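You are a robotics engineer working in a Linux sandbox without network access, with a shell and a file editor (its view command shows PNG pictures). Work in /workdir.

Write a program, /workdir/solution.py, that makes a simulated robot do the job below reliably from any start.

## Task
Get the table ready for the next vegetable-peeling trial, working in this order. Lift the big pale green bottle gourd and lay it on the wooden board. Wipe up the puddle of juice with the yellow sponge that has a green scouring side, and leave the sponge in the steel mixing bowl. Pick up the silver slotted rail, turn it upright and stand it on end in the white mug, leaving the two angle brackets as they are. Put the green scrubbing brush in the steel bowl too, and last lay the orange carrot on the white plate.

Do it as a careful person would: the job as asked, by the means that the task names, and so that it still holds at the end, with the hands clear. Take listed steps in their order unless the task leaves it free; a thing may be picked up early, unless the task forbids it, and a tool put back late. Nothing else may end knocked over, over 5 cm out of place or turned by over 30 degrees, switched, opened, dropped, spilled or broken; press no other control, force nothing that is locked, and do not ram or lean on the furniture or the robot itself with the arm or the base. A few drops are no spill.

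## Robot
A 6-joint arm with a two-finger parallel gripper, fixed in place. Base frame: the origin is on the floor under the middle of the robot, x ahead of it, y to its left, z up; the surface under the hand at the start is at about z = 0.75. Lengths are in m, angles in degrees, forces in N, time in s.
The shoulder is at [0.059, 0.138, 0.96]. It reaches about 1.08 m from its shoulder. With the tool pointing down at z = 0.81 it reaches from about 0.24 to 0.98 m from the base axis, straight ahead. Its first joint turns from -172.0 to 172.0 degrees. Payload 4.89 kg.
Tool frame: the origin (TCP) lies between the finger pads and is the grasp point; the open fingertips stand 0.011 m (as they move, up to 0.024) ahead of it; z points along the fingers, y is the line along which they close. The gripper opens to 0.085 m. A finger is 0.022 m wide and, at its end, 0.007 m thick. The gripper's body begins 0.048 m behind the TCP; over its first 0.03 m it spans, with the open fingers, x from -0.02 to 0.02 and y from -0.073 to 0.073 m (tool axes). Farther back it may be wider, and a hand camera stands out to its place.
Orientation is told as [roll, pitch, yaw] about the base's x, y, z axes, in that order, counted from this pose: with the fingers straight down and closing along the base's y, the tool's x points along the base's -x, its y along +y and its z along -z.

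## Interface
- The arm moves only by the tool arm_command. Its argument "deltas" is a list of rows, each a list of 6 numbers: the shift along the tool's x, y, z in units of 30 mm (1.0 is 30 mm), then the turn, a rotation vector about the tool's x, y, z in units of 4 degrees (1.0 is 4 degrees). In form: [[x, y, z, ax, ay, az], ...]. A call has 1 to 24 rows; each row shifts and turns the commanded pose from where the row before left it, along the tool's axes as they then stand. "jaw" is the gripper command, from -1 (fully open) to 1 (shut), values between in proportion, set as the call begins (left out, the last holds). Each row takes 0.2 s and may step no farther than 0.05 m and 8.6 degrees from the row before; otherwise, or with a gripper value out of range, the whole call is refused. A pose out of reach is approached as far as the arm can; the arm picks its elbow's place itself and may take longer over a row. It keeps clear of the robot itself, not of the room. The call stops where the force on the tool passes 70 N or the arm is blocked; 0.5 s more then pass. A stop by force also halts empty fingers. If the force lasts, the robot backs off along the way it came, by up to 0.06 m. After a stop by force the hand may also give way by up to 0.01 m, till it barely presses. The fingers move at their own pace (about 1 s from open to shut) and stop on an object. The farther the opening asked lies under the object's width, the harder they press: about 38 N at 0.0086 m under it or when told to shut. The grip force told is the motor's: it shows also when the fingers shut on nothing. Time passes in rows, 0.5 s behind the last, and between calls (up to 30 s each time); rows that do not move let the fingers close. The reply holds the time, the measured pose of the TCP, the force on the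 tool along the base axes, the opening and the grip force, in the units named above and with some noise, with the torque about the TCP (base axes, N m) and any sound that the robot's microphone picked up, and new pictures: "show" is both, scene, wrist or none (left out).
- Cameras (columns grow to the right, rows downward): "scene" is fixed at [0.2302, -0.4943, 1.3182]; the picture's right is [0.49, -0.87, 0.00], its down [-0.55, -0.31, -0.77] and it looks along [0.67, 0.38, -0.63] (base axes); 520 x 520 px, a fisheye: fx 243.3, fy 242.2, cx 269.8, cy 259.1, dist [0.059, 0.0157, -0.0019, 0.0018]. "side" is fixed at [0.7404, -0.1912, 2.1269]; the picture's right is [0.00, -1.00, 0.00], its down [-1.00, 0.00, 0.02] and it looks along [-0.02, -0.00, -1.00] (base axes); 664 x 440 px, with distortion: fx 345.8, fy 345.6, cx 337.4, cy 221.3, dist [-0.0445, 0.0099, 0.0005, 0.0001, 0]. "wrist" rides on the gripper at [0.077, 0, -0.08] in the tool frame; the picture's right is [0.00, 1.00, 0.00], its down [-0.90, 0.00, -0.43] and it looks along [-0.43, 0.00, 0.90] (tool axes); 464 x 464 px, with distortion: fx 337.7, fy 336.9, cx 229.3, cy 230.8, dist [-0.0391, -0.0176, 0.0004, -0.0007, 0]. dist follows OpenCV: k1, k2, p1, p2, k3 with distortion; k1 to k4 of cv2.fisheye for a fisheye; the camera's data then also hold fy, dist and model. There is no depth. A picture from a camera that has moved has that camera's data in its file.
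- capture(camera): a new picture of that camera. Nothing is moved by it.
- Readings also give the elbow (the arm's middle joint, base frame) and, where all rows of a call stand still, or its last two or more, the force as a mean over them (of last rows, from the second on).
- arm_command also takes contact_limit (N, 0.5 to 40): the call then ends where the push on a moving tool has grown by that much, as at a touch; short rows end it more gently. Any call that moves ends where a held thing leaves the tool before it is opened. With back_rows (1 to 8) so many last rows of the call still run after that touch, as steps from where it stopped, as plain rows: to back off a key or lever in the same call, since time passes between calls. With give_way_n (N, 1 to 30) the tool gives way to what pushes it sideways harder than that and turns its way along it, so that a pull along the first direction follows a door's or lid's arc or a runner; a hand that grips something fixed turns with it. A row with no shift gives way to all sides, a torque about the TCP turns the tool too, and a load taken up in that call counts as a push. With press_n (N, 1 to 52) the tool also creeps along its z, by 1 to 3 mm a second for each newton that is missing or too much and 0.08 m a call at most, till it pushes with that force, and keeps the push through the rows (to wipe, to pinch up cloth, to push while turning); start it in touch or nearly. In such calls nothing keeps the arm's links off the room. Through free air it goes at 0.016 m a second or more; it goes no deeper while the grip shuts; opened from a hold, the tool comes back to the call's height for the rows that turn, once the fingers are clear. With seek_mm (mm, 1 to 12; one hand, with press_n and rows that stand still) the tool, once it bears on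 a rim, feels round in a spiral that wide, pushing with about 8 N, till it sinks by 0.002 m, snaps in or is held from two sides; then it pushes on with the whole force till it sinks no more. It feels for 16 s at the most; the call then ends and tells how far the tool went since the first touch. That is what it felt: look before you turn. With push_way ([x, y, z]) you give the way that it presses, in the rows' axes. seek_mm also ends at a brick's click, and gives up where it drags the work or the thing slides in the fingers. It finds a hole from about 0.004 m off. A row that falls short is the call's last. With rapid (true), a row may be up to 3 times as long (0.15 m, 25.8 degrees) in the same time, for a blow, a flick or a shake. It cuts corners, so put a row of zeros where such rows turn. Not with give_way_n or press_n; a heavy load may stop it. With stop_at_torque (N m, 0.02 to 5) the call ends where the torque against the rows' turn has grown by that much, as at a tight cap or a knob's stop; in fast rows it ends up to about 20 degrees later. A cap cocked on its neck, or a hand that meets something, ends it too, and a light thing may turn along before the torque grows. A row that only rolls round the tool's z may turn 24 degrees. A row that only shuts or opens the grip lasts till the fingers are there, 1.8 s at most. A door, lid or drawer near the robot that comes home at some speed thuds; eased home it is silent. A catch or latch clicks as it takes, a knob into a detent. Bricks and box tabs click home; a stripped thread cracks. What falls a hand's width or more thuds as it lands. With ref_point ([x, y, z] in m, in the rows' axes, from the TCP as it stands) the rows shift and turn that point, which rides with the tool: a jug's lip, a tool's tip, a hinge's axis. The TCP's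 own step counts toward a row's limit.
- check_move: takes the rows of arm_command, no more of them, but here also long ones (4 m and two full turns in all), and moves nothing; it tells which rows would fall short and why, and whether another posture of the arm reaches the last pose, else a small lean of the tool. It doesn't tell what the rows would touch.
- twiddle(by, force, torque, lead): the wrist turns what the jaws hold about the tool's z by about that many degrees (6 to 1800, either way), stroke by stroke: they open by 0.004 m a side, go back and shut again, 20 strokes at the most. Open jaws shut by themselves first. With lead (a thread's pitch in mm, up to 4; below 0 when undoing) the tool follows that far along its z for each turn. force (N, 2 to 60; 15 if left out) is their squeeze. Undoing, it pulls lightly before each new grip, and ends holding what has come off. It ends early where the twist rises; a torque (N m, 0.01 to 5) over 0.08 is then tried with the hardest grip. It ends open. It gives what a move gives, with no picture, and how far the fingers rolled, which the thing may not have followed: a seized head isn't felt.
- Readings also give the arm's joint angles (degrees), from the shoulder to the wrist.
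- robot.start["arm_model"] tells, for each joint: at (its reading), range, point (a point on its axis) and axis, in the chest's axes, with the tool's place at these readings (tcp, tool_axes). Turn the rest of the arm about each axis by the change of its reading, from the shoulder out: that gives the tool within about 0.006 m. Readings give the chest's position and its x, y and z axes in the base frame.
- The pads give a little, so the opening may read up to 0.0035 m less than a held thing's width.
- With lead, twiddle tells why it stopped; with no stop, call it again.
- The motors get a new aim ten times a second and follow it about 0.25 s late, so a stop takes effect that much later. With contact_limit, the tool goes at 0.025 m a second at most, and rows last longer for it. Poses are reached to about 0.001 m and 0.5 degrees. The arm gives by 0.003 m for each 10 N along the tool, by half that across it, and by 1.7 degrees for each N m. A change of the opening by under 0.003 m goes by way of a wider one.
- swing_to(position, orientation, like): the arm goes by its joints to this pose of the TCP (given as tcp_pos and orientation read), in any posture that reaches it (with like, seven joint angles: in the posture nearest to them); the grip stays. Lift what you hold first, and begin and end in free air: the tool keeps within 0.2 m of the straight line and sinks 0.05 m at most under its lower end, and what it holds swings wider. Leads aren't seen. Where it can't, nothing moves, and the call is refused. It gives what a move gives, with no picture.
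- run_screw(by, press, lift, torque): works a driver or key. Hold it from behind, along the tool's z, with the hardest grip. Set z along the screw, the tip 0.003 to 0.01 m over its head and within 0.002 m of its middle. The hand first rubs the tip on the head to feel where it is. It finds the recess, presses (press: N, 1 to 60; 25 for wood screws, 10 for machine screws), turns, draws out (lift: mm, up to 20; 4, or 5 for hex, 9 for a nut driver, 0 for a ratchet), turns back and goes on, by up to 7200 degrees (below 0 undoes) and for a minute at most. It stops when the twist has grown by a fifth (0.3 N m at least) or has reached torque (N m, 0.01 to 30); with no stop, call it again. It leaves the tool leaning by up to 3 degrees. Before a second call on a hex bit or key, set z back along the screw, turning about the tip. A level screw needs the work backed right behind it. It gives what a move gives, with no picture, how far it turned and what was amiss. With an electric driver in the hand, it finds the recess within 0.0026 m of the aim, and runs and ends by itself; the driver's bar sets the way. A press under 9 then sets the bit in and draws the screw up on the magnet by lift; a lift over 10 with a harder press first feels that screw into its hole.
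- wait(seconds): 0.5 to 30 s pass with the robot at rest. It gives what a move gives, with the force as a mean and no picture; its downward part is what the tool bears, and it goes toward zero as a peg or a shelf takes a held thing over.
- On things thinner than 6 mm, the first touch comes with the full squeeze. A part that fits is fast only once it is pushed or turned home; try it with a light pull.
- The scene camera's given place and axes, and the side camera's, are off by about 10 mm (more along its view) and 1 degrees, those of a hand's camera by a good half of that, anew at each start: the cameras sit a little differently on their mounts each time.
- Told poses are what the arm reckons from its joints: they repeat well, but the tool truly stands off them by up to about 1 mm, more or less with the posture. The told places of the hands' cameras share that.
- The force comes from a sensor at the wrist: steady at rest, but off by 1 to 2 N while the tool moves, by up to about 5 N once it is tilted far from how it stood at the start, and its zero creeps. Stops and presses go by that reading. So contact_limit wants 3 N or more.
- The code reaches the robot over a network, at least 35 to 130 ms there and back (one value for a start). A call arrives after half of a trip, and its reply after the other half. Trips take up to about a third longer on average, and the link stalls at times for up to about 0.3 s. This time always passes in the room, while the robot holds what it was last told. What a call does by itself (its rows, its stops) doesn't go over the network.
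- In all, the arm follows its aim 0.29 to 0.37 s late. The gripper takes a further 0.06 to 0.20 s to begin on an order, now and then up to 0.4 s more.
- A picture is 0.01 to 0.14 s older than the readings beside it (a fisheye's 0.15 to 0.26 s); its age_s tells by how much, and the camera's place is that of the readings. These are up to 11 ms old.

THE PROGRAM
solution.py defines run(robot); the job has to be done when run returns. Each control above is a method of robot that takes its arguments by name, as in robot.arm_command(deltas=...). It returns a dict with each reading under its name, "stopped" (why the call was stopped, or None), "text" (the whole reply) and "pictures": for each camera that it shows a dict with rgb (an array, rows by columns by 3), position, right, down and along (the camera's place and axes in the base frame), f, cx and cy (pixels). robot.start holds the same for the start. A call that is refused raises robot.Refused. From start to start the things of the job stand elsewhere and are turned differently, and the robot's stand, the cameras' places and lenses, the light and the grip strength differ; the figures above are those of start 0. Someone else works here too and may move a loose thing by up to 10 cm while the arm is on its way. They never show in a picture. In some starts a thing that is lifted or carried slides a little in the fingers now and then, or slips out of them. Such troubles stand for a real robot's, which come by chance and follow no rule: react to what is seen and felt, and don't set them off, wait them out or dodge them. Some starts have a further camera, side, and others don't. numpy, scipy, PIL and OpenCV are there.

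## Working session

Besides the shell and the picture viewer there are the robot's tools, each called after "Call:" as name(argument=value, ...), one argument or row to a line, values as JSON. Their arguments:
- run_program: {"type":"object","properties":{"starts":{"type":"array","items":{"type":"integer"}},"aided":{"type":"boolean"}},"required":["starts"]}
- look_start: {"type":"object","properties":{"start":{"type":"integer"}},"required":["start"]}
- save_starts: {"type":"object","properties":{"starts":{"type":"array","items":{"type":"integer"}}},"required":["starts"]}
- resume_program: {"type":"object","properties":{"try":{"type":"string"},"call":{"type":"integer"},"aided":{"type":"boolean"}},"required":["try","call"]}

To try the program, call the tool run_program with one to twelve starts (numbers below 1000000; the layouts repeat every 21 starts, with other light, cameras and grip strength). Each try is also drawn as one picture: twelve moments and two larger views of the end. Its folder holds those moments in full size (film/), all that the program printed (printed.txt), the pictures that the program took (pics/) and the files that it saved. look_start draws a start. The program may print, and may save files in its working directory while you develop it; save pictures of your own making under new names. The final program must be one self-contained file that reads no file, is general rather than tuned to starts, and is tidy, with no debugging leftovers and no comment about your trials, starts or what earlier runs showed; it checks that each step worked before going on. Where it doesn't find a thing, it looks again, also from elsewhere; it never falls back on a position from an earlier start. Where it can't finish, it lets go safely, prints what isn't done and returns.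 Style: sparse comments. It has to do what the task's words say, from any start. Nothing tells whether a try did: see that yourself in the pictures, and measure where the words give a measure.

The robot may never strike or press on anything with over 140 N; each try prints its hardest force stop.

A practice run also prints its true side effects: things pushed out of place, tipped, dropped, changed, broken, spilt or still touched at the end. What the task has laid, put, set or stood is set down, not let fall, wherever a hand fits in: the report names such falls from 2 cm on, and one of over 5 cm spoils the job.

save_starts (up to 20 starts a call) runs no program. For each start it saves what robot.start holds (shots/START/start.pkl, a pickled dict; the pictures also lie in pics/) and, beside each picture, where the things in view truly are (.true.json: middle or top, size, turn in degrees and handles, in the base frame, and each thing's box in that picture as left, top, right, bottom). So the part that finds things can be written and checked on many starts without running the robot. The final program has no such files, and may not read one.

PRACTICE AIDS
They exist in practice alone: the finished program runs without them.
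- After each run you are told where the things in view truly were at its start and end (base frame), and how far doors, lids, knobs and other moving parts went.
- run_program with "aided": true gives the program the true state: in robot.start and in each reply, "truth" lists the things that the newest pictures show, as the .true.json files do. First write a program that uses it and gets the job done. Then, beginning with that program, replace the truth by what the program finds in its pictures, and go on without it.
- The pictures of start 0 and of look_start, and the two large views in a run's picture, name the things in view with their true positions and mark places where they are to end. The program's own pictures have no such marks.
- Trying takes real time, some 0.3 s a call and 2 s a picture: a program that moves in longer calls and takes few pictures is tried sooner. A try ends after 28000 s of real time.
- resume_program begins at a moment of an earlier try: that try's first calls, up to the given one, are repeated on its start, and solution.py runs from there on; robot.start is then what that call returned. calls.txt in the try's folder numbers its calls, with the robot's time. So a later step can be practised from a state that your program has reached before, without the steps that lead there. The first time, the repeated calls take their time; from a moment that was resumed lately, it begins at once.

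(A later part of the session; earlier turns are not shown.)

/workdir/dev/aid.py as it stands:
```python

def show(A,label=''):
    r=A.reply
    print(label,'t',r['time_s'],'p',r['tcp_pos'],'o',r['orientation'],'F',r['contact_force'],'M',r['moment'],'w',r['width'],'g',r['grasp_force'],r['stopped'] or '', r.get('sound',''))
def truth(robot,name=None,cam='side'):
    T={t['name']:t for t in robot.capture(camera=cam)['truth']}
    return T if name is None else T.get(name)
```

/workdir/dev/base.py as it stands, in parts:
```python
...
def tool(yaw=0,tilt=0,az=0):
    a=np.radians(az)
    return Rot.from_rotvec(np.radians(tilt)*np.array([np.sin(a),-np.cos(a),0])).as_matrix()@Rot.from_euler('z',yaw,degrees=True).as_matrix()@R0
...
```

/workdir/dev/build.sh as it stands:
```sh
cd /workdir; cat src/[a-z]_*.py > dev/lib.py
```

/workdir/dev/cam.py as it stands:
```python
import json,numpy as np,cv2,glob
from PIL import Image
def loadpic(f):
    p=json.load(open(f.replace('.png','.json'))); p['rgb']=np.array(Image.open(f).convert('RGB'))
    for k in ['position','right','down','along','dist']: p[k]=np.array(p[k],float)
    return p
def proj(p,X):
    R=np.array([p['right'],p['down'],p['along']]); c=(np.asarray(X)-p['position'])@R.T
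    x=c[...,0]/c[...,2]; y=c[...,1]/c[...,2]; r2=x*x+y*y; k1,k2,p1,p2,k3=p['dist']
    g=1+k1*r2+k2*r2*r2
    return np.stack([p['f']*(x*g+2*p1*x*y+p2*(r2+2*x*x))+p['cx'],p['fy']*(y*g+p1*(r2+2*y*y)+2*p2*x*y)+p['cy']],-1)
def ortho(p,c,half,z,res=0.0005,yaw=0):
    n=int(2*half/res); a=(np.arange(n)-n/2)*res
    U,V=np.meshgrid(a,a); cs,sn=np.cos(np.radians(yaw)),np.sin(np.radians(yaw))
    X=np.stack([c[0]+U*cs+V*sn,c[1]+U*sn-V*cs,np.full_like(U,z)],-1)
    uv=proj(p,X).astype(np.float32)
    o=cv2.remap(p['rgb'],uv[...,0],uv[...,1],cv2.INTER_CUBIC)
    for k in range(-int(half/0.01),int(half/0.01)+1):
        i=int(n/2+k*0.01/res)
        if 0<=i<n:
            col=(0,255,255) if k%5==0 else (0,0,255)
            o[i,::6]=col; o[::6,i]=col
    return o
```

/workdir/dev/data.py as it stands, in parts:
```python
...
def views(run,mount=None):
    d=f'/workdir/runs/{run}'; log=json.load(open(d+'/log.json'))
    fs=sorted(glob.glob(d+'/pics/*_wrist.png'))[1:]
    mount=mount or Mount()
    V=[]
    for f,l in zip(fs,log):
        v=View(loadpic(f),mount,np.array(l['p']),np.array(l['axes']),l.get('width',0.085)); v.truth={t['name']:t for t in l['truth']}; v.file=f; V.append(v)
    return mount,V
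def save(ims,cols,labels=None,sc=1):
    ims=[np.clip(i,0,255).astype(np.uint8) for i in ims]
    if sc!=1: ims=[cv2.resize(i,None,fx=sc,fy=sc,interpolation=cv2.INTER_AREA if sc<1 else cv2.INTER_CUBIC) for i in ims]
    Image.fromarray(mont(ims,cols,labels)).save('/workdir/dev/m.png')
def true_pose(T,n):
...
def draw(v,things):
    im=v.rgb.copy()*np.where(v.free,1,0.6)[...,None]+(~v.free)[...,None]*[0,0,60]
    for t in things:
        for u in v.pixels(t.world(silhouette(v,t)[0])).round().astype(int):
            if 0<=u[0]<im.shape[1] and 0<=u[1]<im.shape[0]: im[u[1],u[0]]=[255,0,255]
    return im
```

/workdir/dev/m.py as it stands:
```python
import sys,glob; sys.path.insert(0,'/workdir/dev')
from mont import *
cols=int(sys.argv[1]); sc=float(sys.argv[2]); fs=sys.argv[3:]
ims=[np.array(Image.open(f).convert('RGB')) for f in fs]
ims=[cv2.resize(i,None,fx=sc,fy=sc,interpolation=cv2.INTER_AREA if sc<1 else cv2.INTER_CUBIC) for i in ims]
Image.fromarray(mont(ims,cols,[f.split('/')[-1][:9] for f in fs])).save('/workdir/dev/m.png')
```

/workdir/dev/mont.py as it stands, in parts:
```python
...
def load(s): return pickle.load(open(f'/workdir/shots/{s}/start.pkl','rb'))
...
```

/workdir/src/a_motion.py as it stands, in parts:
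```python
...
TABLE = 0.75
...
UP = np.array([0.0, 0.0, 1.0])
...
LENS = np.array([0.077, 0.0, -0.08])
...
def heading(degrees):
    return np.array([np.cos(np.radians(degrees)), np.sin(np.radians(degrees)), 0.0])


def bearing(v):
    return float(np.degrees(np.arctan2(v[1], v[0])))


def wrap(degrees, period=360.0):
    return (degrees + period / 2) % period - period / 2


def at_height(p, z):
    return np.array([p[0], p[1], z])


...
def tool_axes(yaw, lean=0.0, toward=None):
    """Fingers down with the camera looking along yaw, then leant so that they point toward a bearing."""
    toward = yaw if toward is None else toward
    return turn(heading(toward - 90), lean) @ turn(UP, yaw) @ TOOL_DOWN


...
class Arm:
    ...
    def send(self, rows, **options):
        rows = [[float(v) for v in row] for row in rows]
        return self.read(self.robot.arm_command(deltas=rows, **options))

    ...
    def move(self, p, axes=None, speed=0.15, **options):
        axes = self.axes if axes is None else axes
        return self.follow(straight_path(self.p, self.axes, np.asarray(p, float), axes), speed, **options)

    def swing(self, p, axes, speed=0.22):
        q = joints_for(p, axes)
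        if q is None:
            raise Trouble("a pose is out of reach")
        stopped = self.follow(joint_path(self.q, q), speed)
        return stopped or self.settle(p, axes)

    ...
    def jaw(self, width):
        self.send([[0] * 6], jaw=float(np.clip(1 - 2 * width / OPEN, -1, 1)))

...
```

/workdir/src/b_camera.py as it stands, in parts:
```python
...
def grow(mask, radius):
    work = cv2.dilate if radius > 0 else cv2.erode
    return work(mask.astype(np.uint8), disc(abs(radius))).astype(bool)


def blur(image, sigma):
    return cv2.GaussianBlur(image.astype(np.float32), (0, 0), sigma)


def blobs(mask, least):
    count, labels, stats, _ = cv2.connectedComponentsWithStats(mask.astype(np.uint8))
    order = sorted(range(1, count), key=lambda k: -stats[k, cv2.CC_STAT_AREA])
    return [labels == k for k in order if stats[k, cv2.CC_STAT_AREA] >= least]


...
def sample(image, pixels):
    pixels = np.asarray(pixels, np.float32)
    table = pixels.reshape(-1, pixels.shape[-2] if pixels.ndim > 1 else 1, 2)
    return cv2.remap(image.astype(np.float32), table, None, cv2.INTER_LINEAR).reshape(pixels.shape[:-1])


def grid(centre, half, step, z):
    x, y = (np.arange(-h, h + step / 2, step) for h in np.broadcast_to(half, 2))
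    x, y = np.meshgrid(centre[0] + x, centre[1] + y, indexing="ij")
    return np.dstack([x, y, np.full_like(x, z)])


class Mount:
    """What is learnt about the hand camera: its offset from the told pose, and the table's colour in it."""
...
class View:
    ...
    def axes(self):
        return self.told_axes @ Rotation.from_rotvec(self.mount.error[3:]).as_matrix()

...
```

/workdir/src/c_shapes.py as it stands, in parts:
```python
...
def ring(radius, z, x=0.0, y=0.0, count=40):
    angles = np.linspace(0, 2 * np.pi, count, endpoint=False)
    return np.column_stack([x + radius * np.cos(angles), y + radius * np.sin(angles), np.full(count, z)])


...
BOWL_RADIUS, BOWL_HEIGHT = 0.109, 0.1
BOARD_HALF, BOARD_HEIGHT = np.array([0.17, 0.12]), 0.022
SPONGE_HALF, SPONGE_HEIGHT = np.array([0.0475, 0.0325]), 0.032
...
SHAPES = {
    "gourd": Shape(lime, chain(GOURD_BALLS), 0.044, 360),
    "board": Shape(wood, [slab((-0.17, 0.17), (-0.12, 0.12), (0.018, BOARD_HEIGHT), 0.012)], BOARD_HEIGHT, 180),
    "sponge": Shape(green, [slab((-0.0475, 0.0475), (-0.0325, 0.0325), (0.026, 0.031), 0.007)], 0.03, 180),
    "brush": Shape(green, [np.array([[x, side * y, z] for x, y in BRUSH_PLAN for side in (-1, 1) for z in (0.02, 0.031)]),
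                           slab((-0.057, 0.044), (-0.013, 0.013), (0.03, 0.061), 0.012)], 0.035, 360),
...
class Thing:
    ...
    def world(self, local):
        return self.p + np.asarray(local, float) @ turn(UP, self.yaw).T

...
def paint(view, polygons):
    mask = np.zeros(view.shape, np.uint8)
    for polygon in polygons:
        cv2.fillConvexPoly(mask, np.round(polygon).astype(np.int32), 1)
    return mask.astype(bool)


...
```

Call:
run_program(
  starts=[0],
  aided=true,
)

```text
start 0: the program ran to its end; ended at 138 s after 79 calls; force stops 0; side effects: none; picture: runs/006_start0/film.png
truly, at the start (base frame, m): bottle gourd middle [0.818, 0.052, 0.794], turned -29.0 degrees; board top [0.45, 0.2, 0.772], turned -90.0 degrees; sponge middle [0.571, -0.133, 0.766]; steel mixing bowl middle [0.876, -0.531, 0.8], turned -97.0 degrees; slotted rail middle [0.719, -0.228, 0.76], turned -90.0 degrees; mug middle [0.668, -0.5, 0.797], turned -16.0 degrees; vegetable brush middle [0.454, -0.14, 0.782], turned 102.0 degrees; carrot middle [0.833, 0.513, 0.766], turned -143.0 degrees; dinner plate middle [0.4, -0.525, 0.762], turned 136.0 degrees; wooden board middle [0.45, 0.2, 0.761], turned -90.0 degrees
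truly, at the end (base frame, m): bottle gourd middle [0.818, 0.052, 0.794], turned -29.0 degrees; board top [0.45, 0.2, 0.772], turned -90.0 degrees; sponge middle [0.89, -0.528, 0.774]; steel mixing bowl middle [0.886, -0.523, 0.8], turned -96.0 degrees; slotted rail middle [0.651, -0.494, 0.832], turned 130.0 degrees; mug middle [0.668, -0.5, 0.797], turned -16.0 degrees; vegetable brush middle [0.889, -0.541, 0.823], turned -73.0 degrees; carrot middle [0.833, 0.513, 0.766], turned -143.0 degrees; dinner plate middle [0.4, -0.525, 0.762], turned 136.0 degrees; angle bracket middle [0.721, -0.259, 0.77], turned 90.0 degrees; angle bracket middle [0.72, -0.197, 0.77], turned -90.0 degrees
entre': [0.89, -0.529, 0.776], 'corners': [[0.934, -0.562, 0.77], [0.903, -0.476, 0.782], [0.846, -0.496, 0.782], [0.878, -0.583, 0.769]], 'top_z': 0.798}
rail t 82.9 p [0.6571, -0.2279, 0.7797] o [-0.1, -19.9, 0.1] F [-1.5, 0.0, 1.0] M [0.0, -0.16, 0.01] w 0.0452 g 0.0  
 t 84.4 p [0.6572, -0.2279, 0.7797] o [0.0, -20.2, -0.3] F [-1.5, -0.3, 0.9] M [0.02, -0.19, -0.01] w 0.0201 g 37.8  
 t 87.3 p [0.6566, -0.2274, 0.8394] o [0.0, -20.0, 0.3] F [-1.0, -0.2, -0.5] M [0.02, -0.09, -0.01] w 0.0201 g 37.9  
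[-68.53899725  51.26370082  66.065534    76.3269958   27.22808687
  45.96594397] [[ 0.27  0.64  0.72]
 [ 0.22 -0.77  0.6 ]
 [ 0.94 -0.01 -0.35]]
over mug t 95.3 p [0.6359, -0.5078, 1.0208] o [-0.5, 69.8, -140.2] F [-2.3, 1.3, 1.4] M [-0.28, 0.12, -0.34] w 0.0201 g 37.9  
{'name': 'slotted rail', 'centre': [0.652, -0.495, 0.96], 'size': [0.02, 0.15, 0.02], 'yaw': 130.0, 'tilt': 90, 'foot_top_z': [0.885, 1.035]}
in t 100.3 p [0.6354, -0.5069, 0.8925] o [-0.4, 69.8, -140.5] F [-2.3, 0.9, 3.0] M [-0.28, 0.13, -0.29] w 0.0201 g 37.7 stopped in row 4: the force on the tool changed by as much as was asked; the commanded pose now lies on the row's line, as far along as the tool got 
{'name': 'slotted rail', 'centre': [0.651, -0.494, 0.832], 'size': [0.02, 0.15, 0.02], 'yaw': 130.0, 'tilt': 90, 'foot_top_z': [0.757, 0.907]}
{'name': 'slotted rail', 'centre': [0.651, -0.494, 0.832], 'size': [0.02, 0.15, 0.02], 'yaw': 130.0, 'tilt': 90, 'foot_top_z': [0.757, 0.907]}
{'name': 'slotted rail', 'centre': [0.651, -0.494, 0.832], 'size': [0.02, 0.15, 0.02], 'yaw': 130.0, 'tilt': 90, 'foot_top_z': [0.757, 0.907]}
brush t 117.8 p [0.4546, -0.1472, 0.8111] o [0.0, 0.1, -77.9] F [0.0, 0.0, 0.5] M [-0.01, 0.01, 0.01] w 0.0255 g 37.5  
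 t 120.3 p [0.4547, -0.1463, 1.011] o [-0.1, 0.2, -77.9] F [0.2, 0.2, -1.5] M [-0.04, 0.01, -0.01] w 0.0255 g 37.8  
down t 133.7 p [0.8712, -0.5284, 0.8504] o [-10.0, 11.3, 106.0] F [-1.4, -1.1, 1.9] M [0.04, -0.18, 0.03] w 0.0255 g 37.7 stopped in row 4: the force on the tool changed by as much as was asked; the commanded pose now lies on the row's line, as far along as the tool got 
{'name': 'vegetable brush', 'centre': [0.88, -0.539, 0.824], 'size': [0.124, 0.052, 0.064], 'yaw': -74.0, 'tilt': 15, 'foot_top_z': [0.777, 0.872], 'handles': [[0.873, -0.53, 0.845]]}
{'name': 'vegetable brush', 'centre': [0.889, -0.541, 0.823], 'size': [0.124, 0.052, 0.064], 'yaw': -73.0, 'tilt': 6, 'foot_top_z': [0.784, 0.862], 'handles': [[0.885, -0.533, 0.845]]}
```

```bash
cd /workdir
head -22 runs/006_start0/printed.txt | cut -c1-260; python3 dev/m.py 5 0.68 $(ls runs/006_start0/pics/*wrist.png | tail -n +2)
```

```text
sponge t 9.8 p [0.5724, -0.133, 0.7829] o [-0.1, -0.4, 23.9] F [-1.2, -0.5, 12.1] M [0.07, 0.0, 0.0] w 0.0179 g 37.3  
 t 12.4 p [0.5701, -0.1324, 0.8931] o [0.1, -0.4, 23.9] F [0.0, 0.0, 0.0] M [-0.03, -0.05, -0.01] w 0.0072 g 23.7  
touch t 19.3 p [0.6333, -0.0376, 0.797] o [-0.3, 0.0, 90.2] F [-1.5, 2.6, 9.6] M [0.04, -0.02, 0.01] w 0.0068 g 23.2 stopped in row 2: the force on the tool changed by as much as was asked; the commanded pose now lies on the row's line, as far along as the too
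wipe t 21.5 p [0.633, 0.0099, 0.7996] o [-0.4, 0.5, 90.2] F [-0.7, -3.9, 5.7] M [-0.1, -0.09, -0.01] w 0.0068 g 23.1  
time_s: 21.5 | tcp_pos: [0.633, 0.0099, 0.7996] | orientation: [-0.4, 0.5, 90.2] | contact_force: [-0.7, -3.9, 5.7] | moment: [-
wipe t 29.4 p [0.6331, 0.0533, 0.8004] o [0.0, 0.4, 89.6] F [-0.2, -2.8, 4.3] M [-0.11, -0.05, -0.01] w 0.0068 g 23.2  
time_s: 29.4 | tcp_pos: [0.6331, 0.0533, 0.8004] | orientation: [0.0, 0.4, 89.6] | contact_force: [-0.2, -2.8, 4.3] | moment: [-
wipe t 39.3 p [0.6338, 0.0517, 0.8] o [0.1, 0.3, 90.1] F [-0.1, -3.1, 5.0] M [-0.13, -0.05, 0.0] w 0.0068 g 22.7  
wipe t 49.1 p [0.6341, 0.0526, 0.7989] o [-0.4, 0.0, 90.0] F [-0.2, -1.2, 2.3] M [-0.08, -0.09, -0.04] w 0.0065 g 20.7  
bowl t 62.0 p [0.8405, -0.5072, 0.9534] o [-9.4, 11.3, 106.2] F [-1.6, -0.3, 0.4] M [0.06, -0.2, 0.04] w 0.0061 g 19.6  
down t 67.0 p [0.8717, -0.528, 0.8021] o [-10.0, 11.7, 106.1] F [-2.7, -1.1, 2.4] M [0.07, -0.24, 0.02] w 0.0061 g 19.3 stopped in row 4: the force on the tool changed by as much as was asked; the commanded pose now lies on the row's line, as far along as the 
{'name': 'sponge', 'centre': [0.896, -0.53, 0.774], 'corners': [[0.932, -0.57, 0.772], [0.916, -0.481, 0.781], [0.856, -0.495, 0.759], [0.874, -0.581, 0.77]], 'top_z': 0.797}
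 t 69.1 p [0.8721, -0.5271, 0.802] o [-10.2, 11.7, 106.0] F [-0.7, 0.3, 1.8] M [0.06, -0.32, 0.02] w 0.0847 g 0.0  
{'name': 'sponge', 'centre': [0.89, -0.529, 0.776], 'corners': [[0.934, -0.562, 0.77], [0.903, -0.476, 0.782], [0.846, -0.496, 0.782], [0.878, -0.583, 0.769]], 'top_z': 0.798}
rail t 82.9 p [0.6571, -0.2279, 0.7797] o [-0.1, -19.9, 0.1] F [-1.5, 0.0, 1.0] M [0.0, -0.16, 0.01] w 0.0452 g 0.0  
 t 84.4 p [0.6572, -0.2279, 0.7797] o [0.0, -20.2, -0.3] F [-1.5, -0.3, 0.9] M [0.02, -0.19, -0.01] w 0.0201 g 37.8  
 t 87.3 p [0.6566, -0.2274, 0.8394] o [0.0, -20.0, 0.3] F [-1.0, -0.2, -0.5] M [0.02, -0.09, -0.01] w 0.0201 g 37.9  
[-68.53899725  51.26370082  66.065534    76.3269958   27.22808687
  45.96594397] [[ 0.27  0.64  0.72]
 [ 0.22 -0.77  0.6 ]
 [ 0.94 -0.01 -0.35]]
over mug t 95.3 p [0.6359, -0.5078, 1.0208] o [-0.5, 69.8, -140.2] F [-2.3, 1.3, 1.4] M [-0.28, 0.12, -0.34] w 0.0201 g 37.9  
```

View /workdir/dev/m.png

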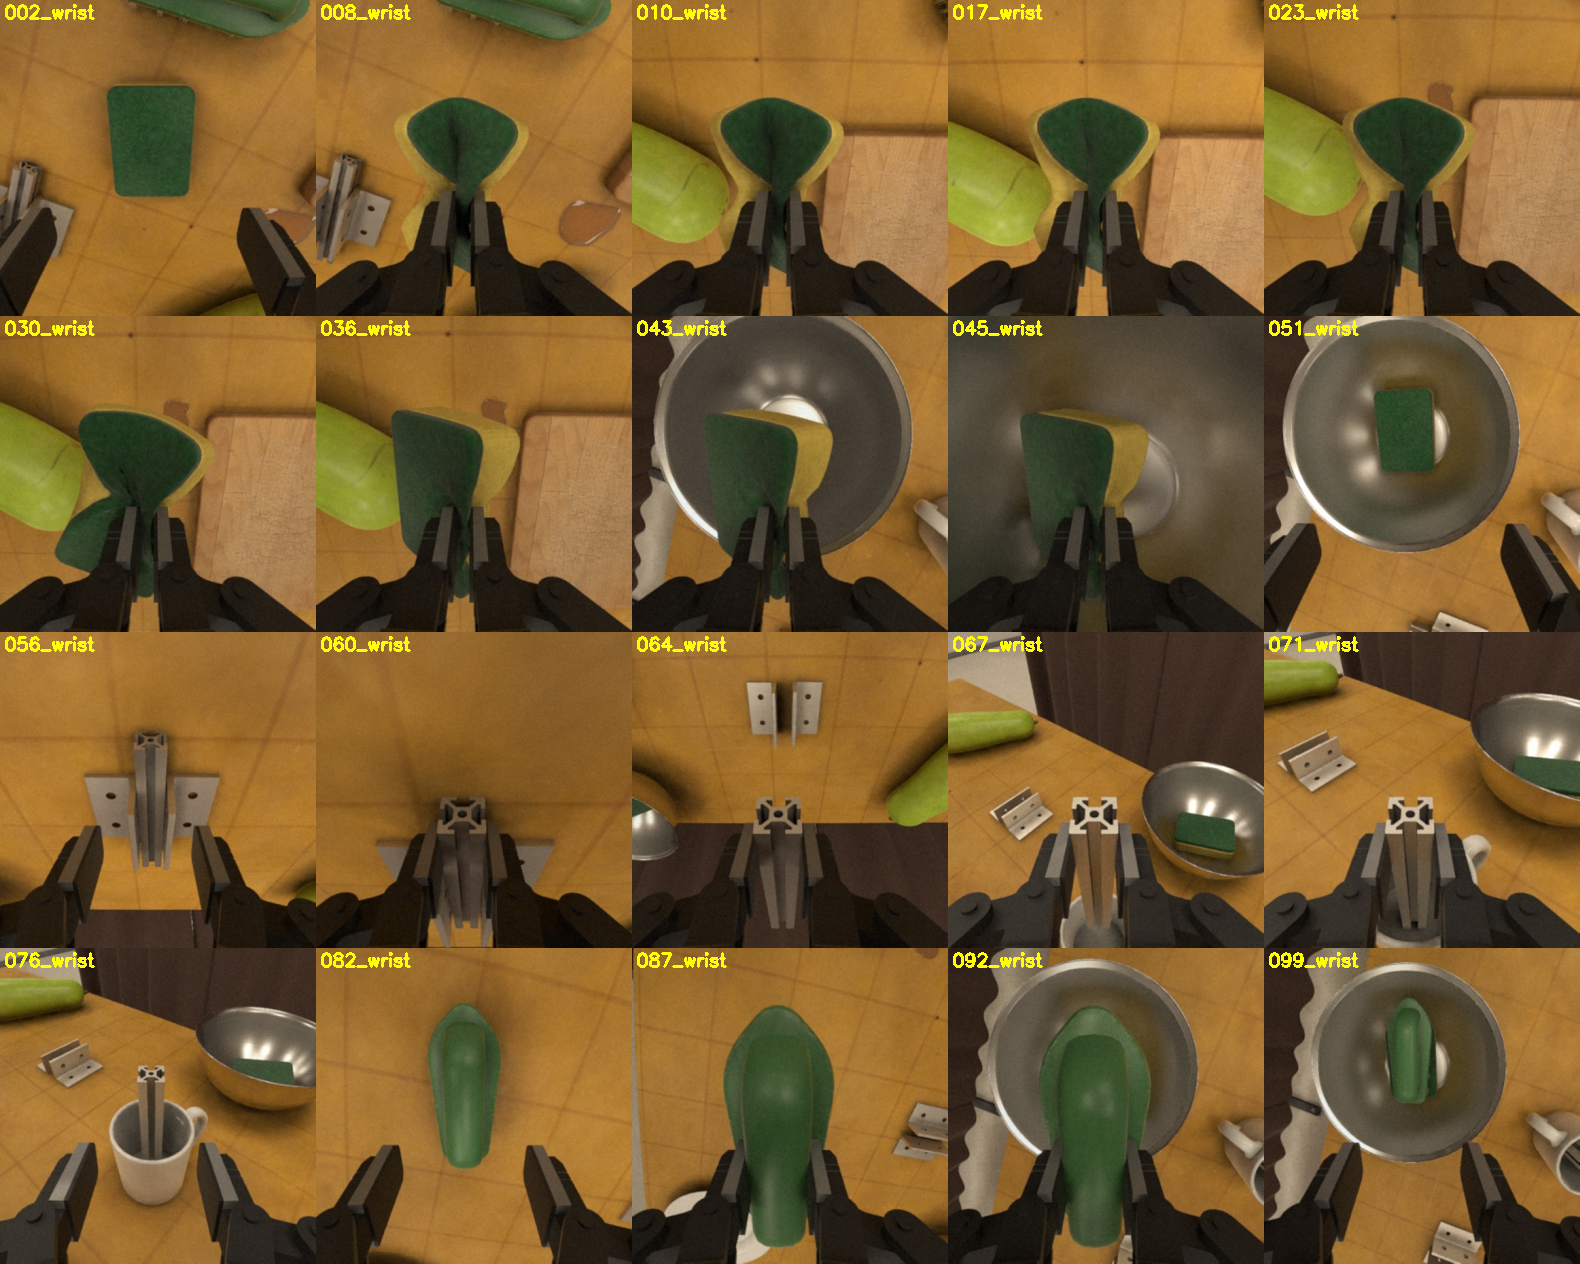

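```bash
cd /workdir
cat src/a_motion.py dev/aid.py > solution.py; cat >> solution.py <<'EOF'
def run(robot):
    A=Arm(robot)
    T={t['name']:t for t in robot.start['truth']}
    snap=lambda: robot.capture(camera='wrist')
    k=np.array(T['sponge']['corners']); yaw=wrap(bearing(max([k[1]-k[0],k[2]-k[1]],key=np.linalg.norm)),180)
    rail=np.array(T['slotted rail']['centre']); pud=at_height(rail+[-0.095,0.28,0],.75)
    g=at_height(T['sponge']['centre'],0.776); R=tool_axes(yaw)
    A.swing(g+UP*0.1,R); A.move(g,R,0.05)
    for w in [0.06,0.055,0.05,0.045]:
        A.jaw(w); show(A,'sponge')
    A.move(g+UP*0.12); show(A); snap(); print(truth(robot,'sponge','scene'))
    d=heading(104); side=heading(14); R=tool_axes(104)
    def look():
        A.move(A.p+UP*0.03); A.move(pud+UP*0.16+d*0.08,R); snap()
    A.swing(pud+UP*0.16+d*0.08,R); snap()
    corner=np.array([0.602,0.160,0.75])
    for off,end,f in [(-0.015,-0.046,3),(0.045,0.0,3),(0.015,-0.046,6)]:
        s=corner+side*off-d*0.10+UP*0.036; A.move(s+UP*0.02,R); A.move(s,R)
        A.move(s-UP*0.02,contact_limit=3); show(A,'touch')
        L=0.10+end; n=int(L/0.008)
        A.send([[0]*6]*2+[[*(A.axes.T@d*L/n/0.03),0,0,0]]*n,press_n=f); show(A,'wipe'); snap()
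        A.send([[*(-A.axes.T@d*L/n/0.03),0,0,0]]*n,press_n=f); show(A,'back')
        look(); print(truth(robot,'sponge','scene'))
    A.move(pud+UP*0.16+d*0.12,R); snap()
EOF
```

```text
(no output)
```

Call:
run_program(
  starts=[2],
  aided=true,
)

```text
start 2: the program ran to its end; ended at 61 s after 43 calls; force stops 0; side effects: sponge is still touched; picture: runs/007_start2/film.png
truly, at the start (base frame, m): bottle gourd middle [0.818, 0.152, 0.794], turned -29.0 degrees; board top [0.445, 0.296, 0.772], turned 104.0 degrees; sponge middle [0.726, -0.017, 0.766]; steel mixing bowl middle [0.884, -0.455, 0.8], turned -20.0 degrees; slotted rail middle [0.719, -0.128, 0.76], turned -90.0 degrees; mug middle [0.609, -0.278, 0.797], turned 130.0 degrees; vegetable brush middle [0.433, -0.055, 0.782], turned -74.0 degrees; carrot middle [0.799, 0.549, 0.766], turned 141.0 degrees; dinner plate middle [0.377, -0.347, 0.762], turned -169.0 degrees; angle bracket middle [0.72, -0.097, 0.77], turned -90.0 degrees; angle bracket middle [0.721, -0.159, 0.77], turned 90.0 degrees; wooden board middle [0.445, 0.296, 0.761], turned 104.0 degrees
truly, at the end (base frame, m): bottle gourd middle [0.817, 0.152, 0.794], turned -36.0 degrees; board top [0.445, 0.296, 0.772], turned 104.0 degrees; sponge middle [0.595, 0.268, 0.895]; steel mixing bowl middle [0.884, -0.455, 0.8], turned -20.0 degrees; slotted rail middle [0.719, -0.128, 0.76], turned -90.0 degrees; mug middle [0.609, -0.278, 0.797], turned 130.0 degrees; vegetable brush middle [0.433, -0.055, 0.782], turned -74.0 degrees; carrot middle [0.799, 0.549, 0.766], turned 141.0 degrees; dinner plate middle [0.377, -0.347, 0.762], turned -169.0 degrees; wooden board middle [0.445, 0.296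, 0.761], turned 104.0 degrees; angle bracket middle [0.72, -0.097, 0.77], turned -90.0 degrees
1, -11.0] F [-0.3, -0.3, 3.2] M [0.02, -0.04, 0.01] w 0.0515 g 5.6  
sponge t 12.0 p [0.7265, -0.0175, 0.777] o [-0.1, -0.2, -11.0] F [-0.7, -0.4, 4.3] M [0.05, -0.05, -0.01] w 0.0463 g 7.1  
 t 14.4 p [0.7256, -0.0175, 0.8947] o [0.0, 0.0, -11.0] F [-0.4, -0.4, -0.6] M [0.06, -0.04, -0.01] w 0.0468 g 6.1  
{'name': 'sponge', 'centre': [0.726, -0.017, 0.88], 'corners': [[0.774, 0.005, 0.867], [0.688, 0.022, 0.867], [0.677, -0.039, 0.867], [0.763, -0.056, 0.867]], 'top_z': 0.897}
touch t 23.4 p [0.6121, 0.0596, 0.7796] o [0.0, 0.0, 104.3] F [-0.6, 0.4, 1.1] M [-0.06, -0.06, -0.01] w 0.0473 g 6.3 stopped in row 1: the force on the tool changed by as much as was asked; the commanded pose now lies on the row's line, as far along as the tool got 
wipe t 25.6 p [0.5986, 0.111, 0.7785] o [0.0, 0.1, 104.3] F [0.3, -2.3, 2.5] M [0.0, -0.05, -0.01] w 0.0473 g 7.3  
back t 27.5 p [0.6114, 0.0605, 0.7776] o [0.1, -0.2, 104.3] F [-1.3, 2.3, 3.5] M [-0.02, -0.08, 0.0] w 0.0473 g 7.2  
{'name': 'sponge', 'centre': [0.605, 0.23, 0.895], 'corners': [[0.646, 0.196, 0.883], [0.624, 0.28, 0.882], [0.564, 0.265, 0.883], [0.586, 0.18, 0.882]], 'top_z': 0.912}
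touch t 36.1 p [0.6703, 0.0738, 0.7796] o [0.0, 0.1, 104.3] F [-0.4, 0.0, 1.3] M [0.0, -0.03, 0.0] w 0.0473 g 6.7 stopped in row 1: the force on the tool changed by as much as was asked; the commanded pose now lies on the row's line, as far along as the tool got 
wipe t 39.5 p [0.6456, 0.171, 0.7788] o [-0.2, 0.1, 104.2] F [-0.9, -2.6, 3.0] M [0.11, -0.12, 0.0] w 0.0468 g 6.5  
back t 42.6 p [0.6697, 0.0755, 0.7773] o [-0.1, -0.1, 104.3] F [-0.7, 2.4, 3.3] M [0.02, -0.02, 0.0] w 0.0473 g 6.9  
{'name': 'sponge', 'centre': [0.606, 0.229, 0.896], 'corners': [[0.646, 0.195, 0.883], [0.625, 0.279, 0.883], [0.565, 0.264, 0.884], [0.587, 0.179, 0.883]], 'top_z': 0.913}
touch t 51.1 p [0.6404, 0.0669, 0.78] o [0.0, 0.0, 103.8] F [-0.4, -0.1, 0.5] M [0.02, -0.04, 0.0] w 0.0473 g 6.2 stopped in row 1: the force on the tool changed by as much as was asked; the commanded pose now lies on the row's line, as far along as the tool got 
wipe t 53.4 p [0.6294, 0.118, 0.7764] o [-0.2, 0.3, 103.8] F [0.4, -2.9, 4.8] M [-0.06, -0.04, 0.0] w 0.0473 g 7.3  
back t 55.3 p [0.6409, 0.0682, 0.7756] o [-0.2, -0.1, 103.8] F [-1.4, 3.8, 5.6] M [0.01, -0.07, 0.01] w 0.0473 g 7.2  
{'name': 'sponge', 'centre': [0.605, 0.229, 0.895], 'corners': [[0.645, 0.195, 0.882], [0.623, 0.28, 0.883], [0.564, 0.264, 0.883], [0.586, 0.179, 0.882]], 'top_z': 0.912}
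```

```bash
cd /workdir; head -9 runs/007_start2/printed.txt | cut -c1-220; python3 dev/m.py 5 0.68 $(ls runs/007_start2/pics/*wrist.png | tail -n +2)
```

```text
sponge t 6.7 p [0.7261, -0.0171, 0.7761] o [-0.1, 0.0, -11.0] F [-0.2, 0.0, 1.5] M [-0.02, -0.02, 0.0] w 0.0611 g 2.1  
sponge t 8.7 p [0.7261, -0.0173, 0.7765] o [-0.1, 0.0, -11.0] F [-0.3, -0.3, 2.3] M [0.02, -0.04, 0.01] w 0.0564 g 4.2  
sponge t 10.4 p [0.7262, -0.0173, 0.7768] o [-0.1, -0.1, -11.0] F [-0.3, -0.3, 3.2] M [0.02, -0.04, 0.01] w 0.0515 g 5.6  
sponge t 12.0 p [0.7265, -0.0175, 0.777] o [-0.1, -0.2, -11.0] F [-0.7, -0.4, 4.3] M [0.05, -0.05, -0.01] w 0.0463 g 7.1  
 t 14.4 p [0.7256, -0.0175, 0.8947] o [0.0, 0.0, -11.0] F [-0.4, -0.4, -0.6] M [0.06, -0.04, -0.01] w 0.0468 g 6.1  
{'name': 'sponge', 'centre': [0.726, -0.017, 0.88], 'corners': [[0.774, 0.005, 0.867], [0.688, 0.022, 0.867], [0.677, -0.039, 0.867], [0.763, -0.056, 0.867]], 'top_z': 0.897}
touch t 23.4 p [0.6121, 0.0596, 0.7796] o [0.0, 0.0, 104.3] F [-0.6, 0.4, 1.1] M [-0.06, -0.06, -0.01] w 0.0473 g 6.3 stopped in row 1: the force on the tool changed by as much as was asked; the commanded pose now lies o
wipe t 25.6 p [0.5986, 0.111, 0.7785] o [0.0, 0.1, 104.3] F [0.3, -2.3, 2.5] M [0.0, -0.05, -0.01] w 0.0473 g 7.3  
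back t 27.5 p [0.6114, 0.0605, 0.7776] o [0.1, -0.2, 104.3] F [-1.3, 2.3, 3.5] M [-0.02, -0.08, 0.0] w 0.0473 g 7.2  
```

View /workdir/dev/m.png

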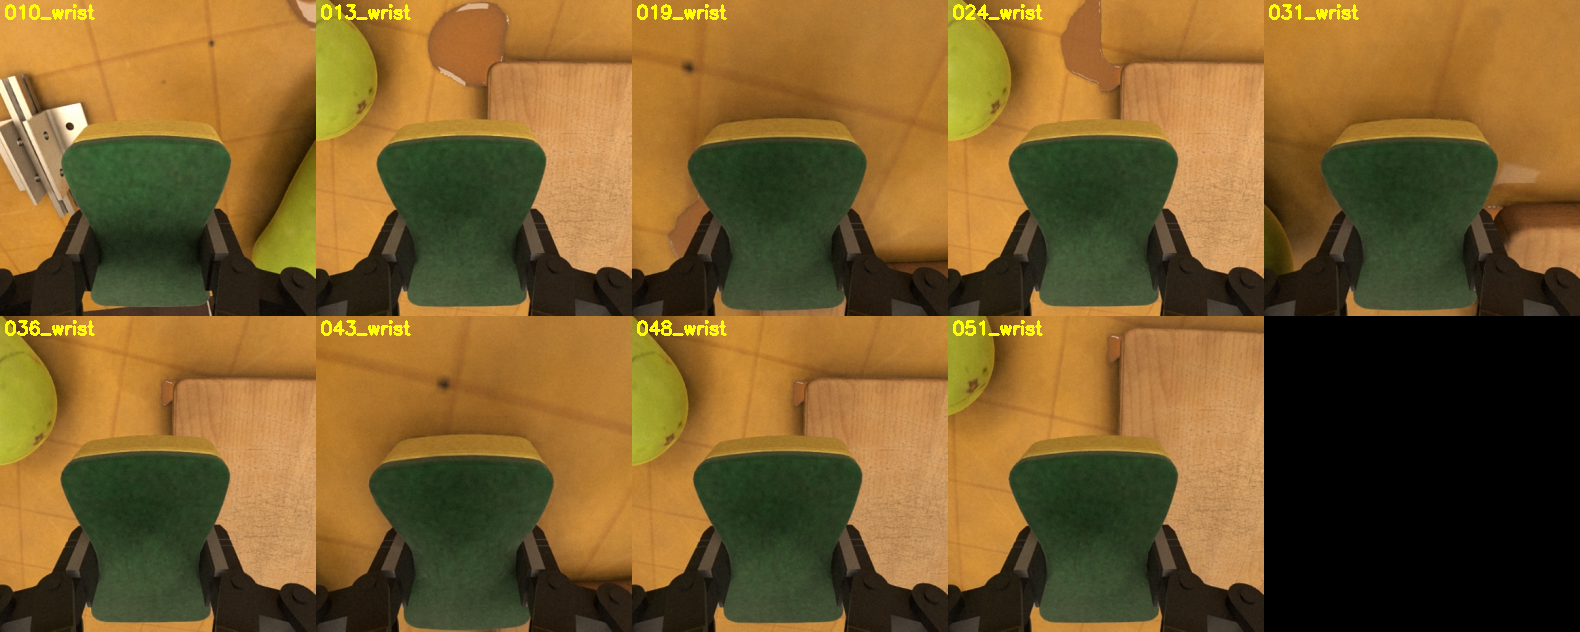

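```bash
cd /workdir
cat >> src/c_shapes.py <<'EOF'


def juice(view, centre, half, things):
    """Patches of juice on the table as arrays of points, largest first, and the points that were in sight."""
    points = grid(centre, half, 0.002, TABLE + 0.001)
    pixels = view.pixels(points)
    covered = np.zeros(view.shape, bool)
    for thing in things:
        covered |= grow(paint(view, shadow(view, thing)), 2)
    clear = sample(view.free & ~covered, pixels) > 0.99
    red, blue, bright = (sample(blur(layer, 1), pixels) for layer in (view.red, view.blue, view.bright))
    dry = clear & (sample(view.table, pixels) > 0.5)
    if dry.sum() < 200:
        return [], points[clear]
    tint = red + 0.25 * blue
    tint -= np.median(tint[dry])
    wet = clear & (tint > 0.07) & (red < 0.22) & (blue < 0.3) & (bright < -0.05) & (bright > -0.9)
    glint = clear & (blue > 0.22) & (red > -0.3) & (bright > -0.3)
    wet = grow(grow(wet, -1), 1)
    wet = ndimage.binary_propagation(wet, mask=wet | (glint & grow(wet, 8)))
    return [points[ndimage.binary_fill_holes(patch)] for patch in blobs(wet, 6)], points[clear]


def shadow(view, thing):
    """Polygons that cover all that a thing hides, down to its footing."""
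    parts = [np.vstack([part, part * [1, 1, 0]]) if thing.name in ("board", "sponge", "brush") else part
             for part in SHAPES[thing.name].parts]
    if thing.name == "bowl":
        parts = [np.vstack([ring(radius + 0.003, z) for radius, z in BOWL_WALL])]
    return [cv2.convexHull(view.pixels(thing.world(part)).astype(np.float32))[:, 0] for part in parts]
EOF
sed -i 's|^BOARD_HALF, BOARD|BOWL_WALL = np.array([[0, 2], [38, 2], [60, 13], [80, 33], [95, 60], [105, 97], [110, 100]]) / 1000\n&|' src/c_shapes.py; sh dev/build.sh; cd dev; cat >> data.py <<'EOF'
CAM=np.column_stack([[0,1,0],[-0.9035,0,-0.4286],[-0.4286,0,0.9035]])
def anyview(f,m,w=0.085):
    p=loadpic(f); A=np.column_stack([p['right'],p['down'],p['along']]); tool=A@CAM.T
    return View(p,m,p['position']-tool@LENS,tool,w)
def dots(im,v,P,col=(0,255,255)):
    for u in v.pixels(P).round().astype(int).reshape(-1,2):
        if 0<=u[0]<im.shape[1] and 0<=u[1]<im.shape[0]: im[u[1],u[0]]=col
    return im
EOF
cat > t10.py <<'EOF'
from data import *
import pickle
E=pickle.load(open('E.pkl','rb'))
names=['gourd','board','sponge','brush','carrot','plate','bowl','mug','rail in brackets']
TH={}
for s in range(12):
    m=Mount(); m.error=E[s]; m.known=True
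    m,V=views(f'004_start{s}',m); T={}
    for v in V: T.update(v.truth)
    th=[Thing(n,at_height(true_pose(T,n)[0],.75),true_pose(T,n)[1]+(180 if n=='carrot' else 0)) for n in names]; TH[s]=(m,th)
    out=[]
    for v in V:
        P,_=juice(v,(0.65,0),(0.45,0.8),th)
        out.append([(len(p),*((p.mean(0)-th[-1].p)[:2]*1000).round().astype(int).tolist()) for p in P[:2]])
    print(s,out)
ims=[]
for s,run,fs,w in [(2,'007_start2',['024','036','051'],0.047),(0,'006_start0',['030'],0.007)]:
    m,th=TH[s]
    for f in fs:
        v=anyview(f'/workdir/runs/{run}/pics/{f}_wrist.png',m,w); P,_=juice(v,th[-1].p+[-0.095,0.28,0],0.06,th[:2]); print([len(p) for p in P])
        im=draw(v,[])
        for p in P: dots(im,v,p)
        ims.append(im[:232,100:332])
m,th=TH[0]; b=Thing('bowl',[0.886,-0.523,.75],0)
for f in ['067','076']:
    v=anyview(f'/workdir/runs/006_start0/pics/{f}_wrist.png',m,0.02); im=v.rgb.copy()
    for r,z in BOWL_WALL: dots(im,v,b.world(ring(r,z,count=90)))
    ims.append(im[130:362,232:] if f=='067' else im[50:282,232:])
save(ims,3,sc=2)
EOF
python3 t10.py
```

```text
0 [[(1014, -101, 279), (20, 64, 680)], [(1023, -101, 278), (11, 49, 686)], [(1019, -101, 278)], [], [(1019, -100, 278)], [(1040, -100, 278)], [(1016, -99, 278)], [(779, -93, 274)]]
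1 [[(1024, -100, 278), (13, 59, 588)], [(1024, -100, 278), (18, 43, 621)], [(1013, -100, 277), (8, 281, -297)], [], [(1033, -101, 277), (16, 77, 589)], [(1019, -100, 277)], [(1003, -100, 278)], [(845, -94, 275)]]
2 [[(847, -94, 274), (8, 64, 669)], [(925, -95, 275)], [(868, -96, 271), (14, -68, -122)], [], [(976, -95, 275), (8, -70, -122)], [(775, -96, 268)], [(885, -96, 271)], [(922, -94, 275)]]
3 [[(968, -99, 281)], [(989, -98, 279)], [(1015, -97, 279)], [], [(907, -96, 281)], [(1023, -98, 279)], [(991, -98, 279)], [(822, -93, 275)]]
4 [[(991, -100, 279)], [(995, -99, 278)], [(999, -99, 278)], [], [(970, -99, 278)], [(1020, -99, 278)], [(1008, -99, 278)], [(798, -92, 275)]]
5 [[(1000, -97, 279)], [(981, -97, 280)], [(857, -99, 275)], [], [(1056, -96, 280)], [(652, -93, 268)], [(988, -97, 277)], [(864, -93, 276)]]
6 [[(964, -99, 278)], [(956, -99, 278)], [(872, -100, 275)], [], [(1026, -98, 278)], [(649, -95, 267)], [(835, -99, 272)], [(752, -92, 273)]]
7 [[(966, -100, 278)], [(1033, -98, 278)], [(8, 31, -125)], [(8, -369, -207)], [(1046, -99, 277)], [(181, -112, 258), (22, 49, -123)], [], [(710, -89, 272)]]
8 [[(982, -99, 280)], [(974, -98, 279)], [(986, -98, 278)], [], [(1021, -99, 279)], [(998, -98, 278)], [(983, -99, 278)], [(857, -94, 275)]]
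9 [[(962, -99, 279)], [(986, -100, 279)], [(834, -101, 274)], [], [(1003, -99, 280)], [(1013, -100, 278)], [(800, -99, 272)], [(885, -95, 276)]]
10 [[(1024, -99, 278)], [(1003, -99, 278)], [(1023, -99, 277)], [], [(1007, -99, 277)], [(1023, -99, 278)], [(1013, -98, 277)], [(927, -96, 276)]]
11 [[(991, -100, 279)], [(987, -100, 279)], [(1013, -99, 279)], [], [(1022, -100, 280)], [(949, -98, 277)], [(994, -99, 280)], [(699, -91, 274)]]
[598]
[49]
[50]
[131]
```

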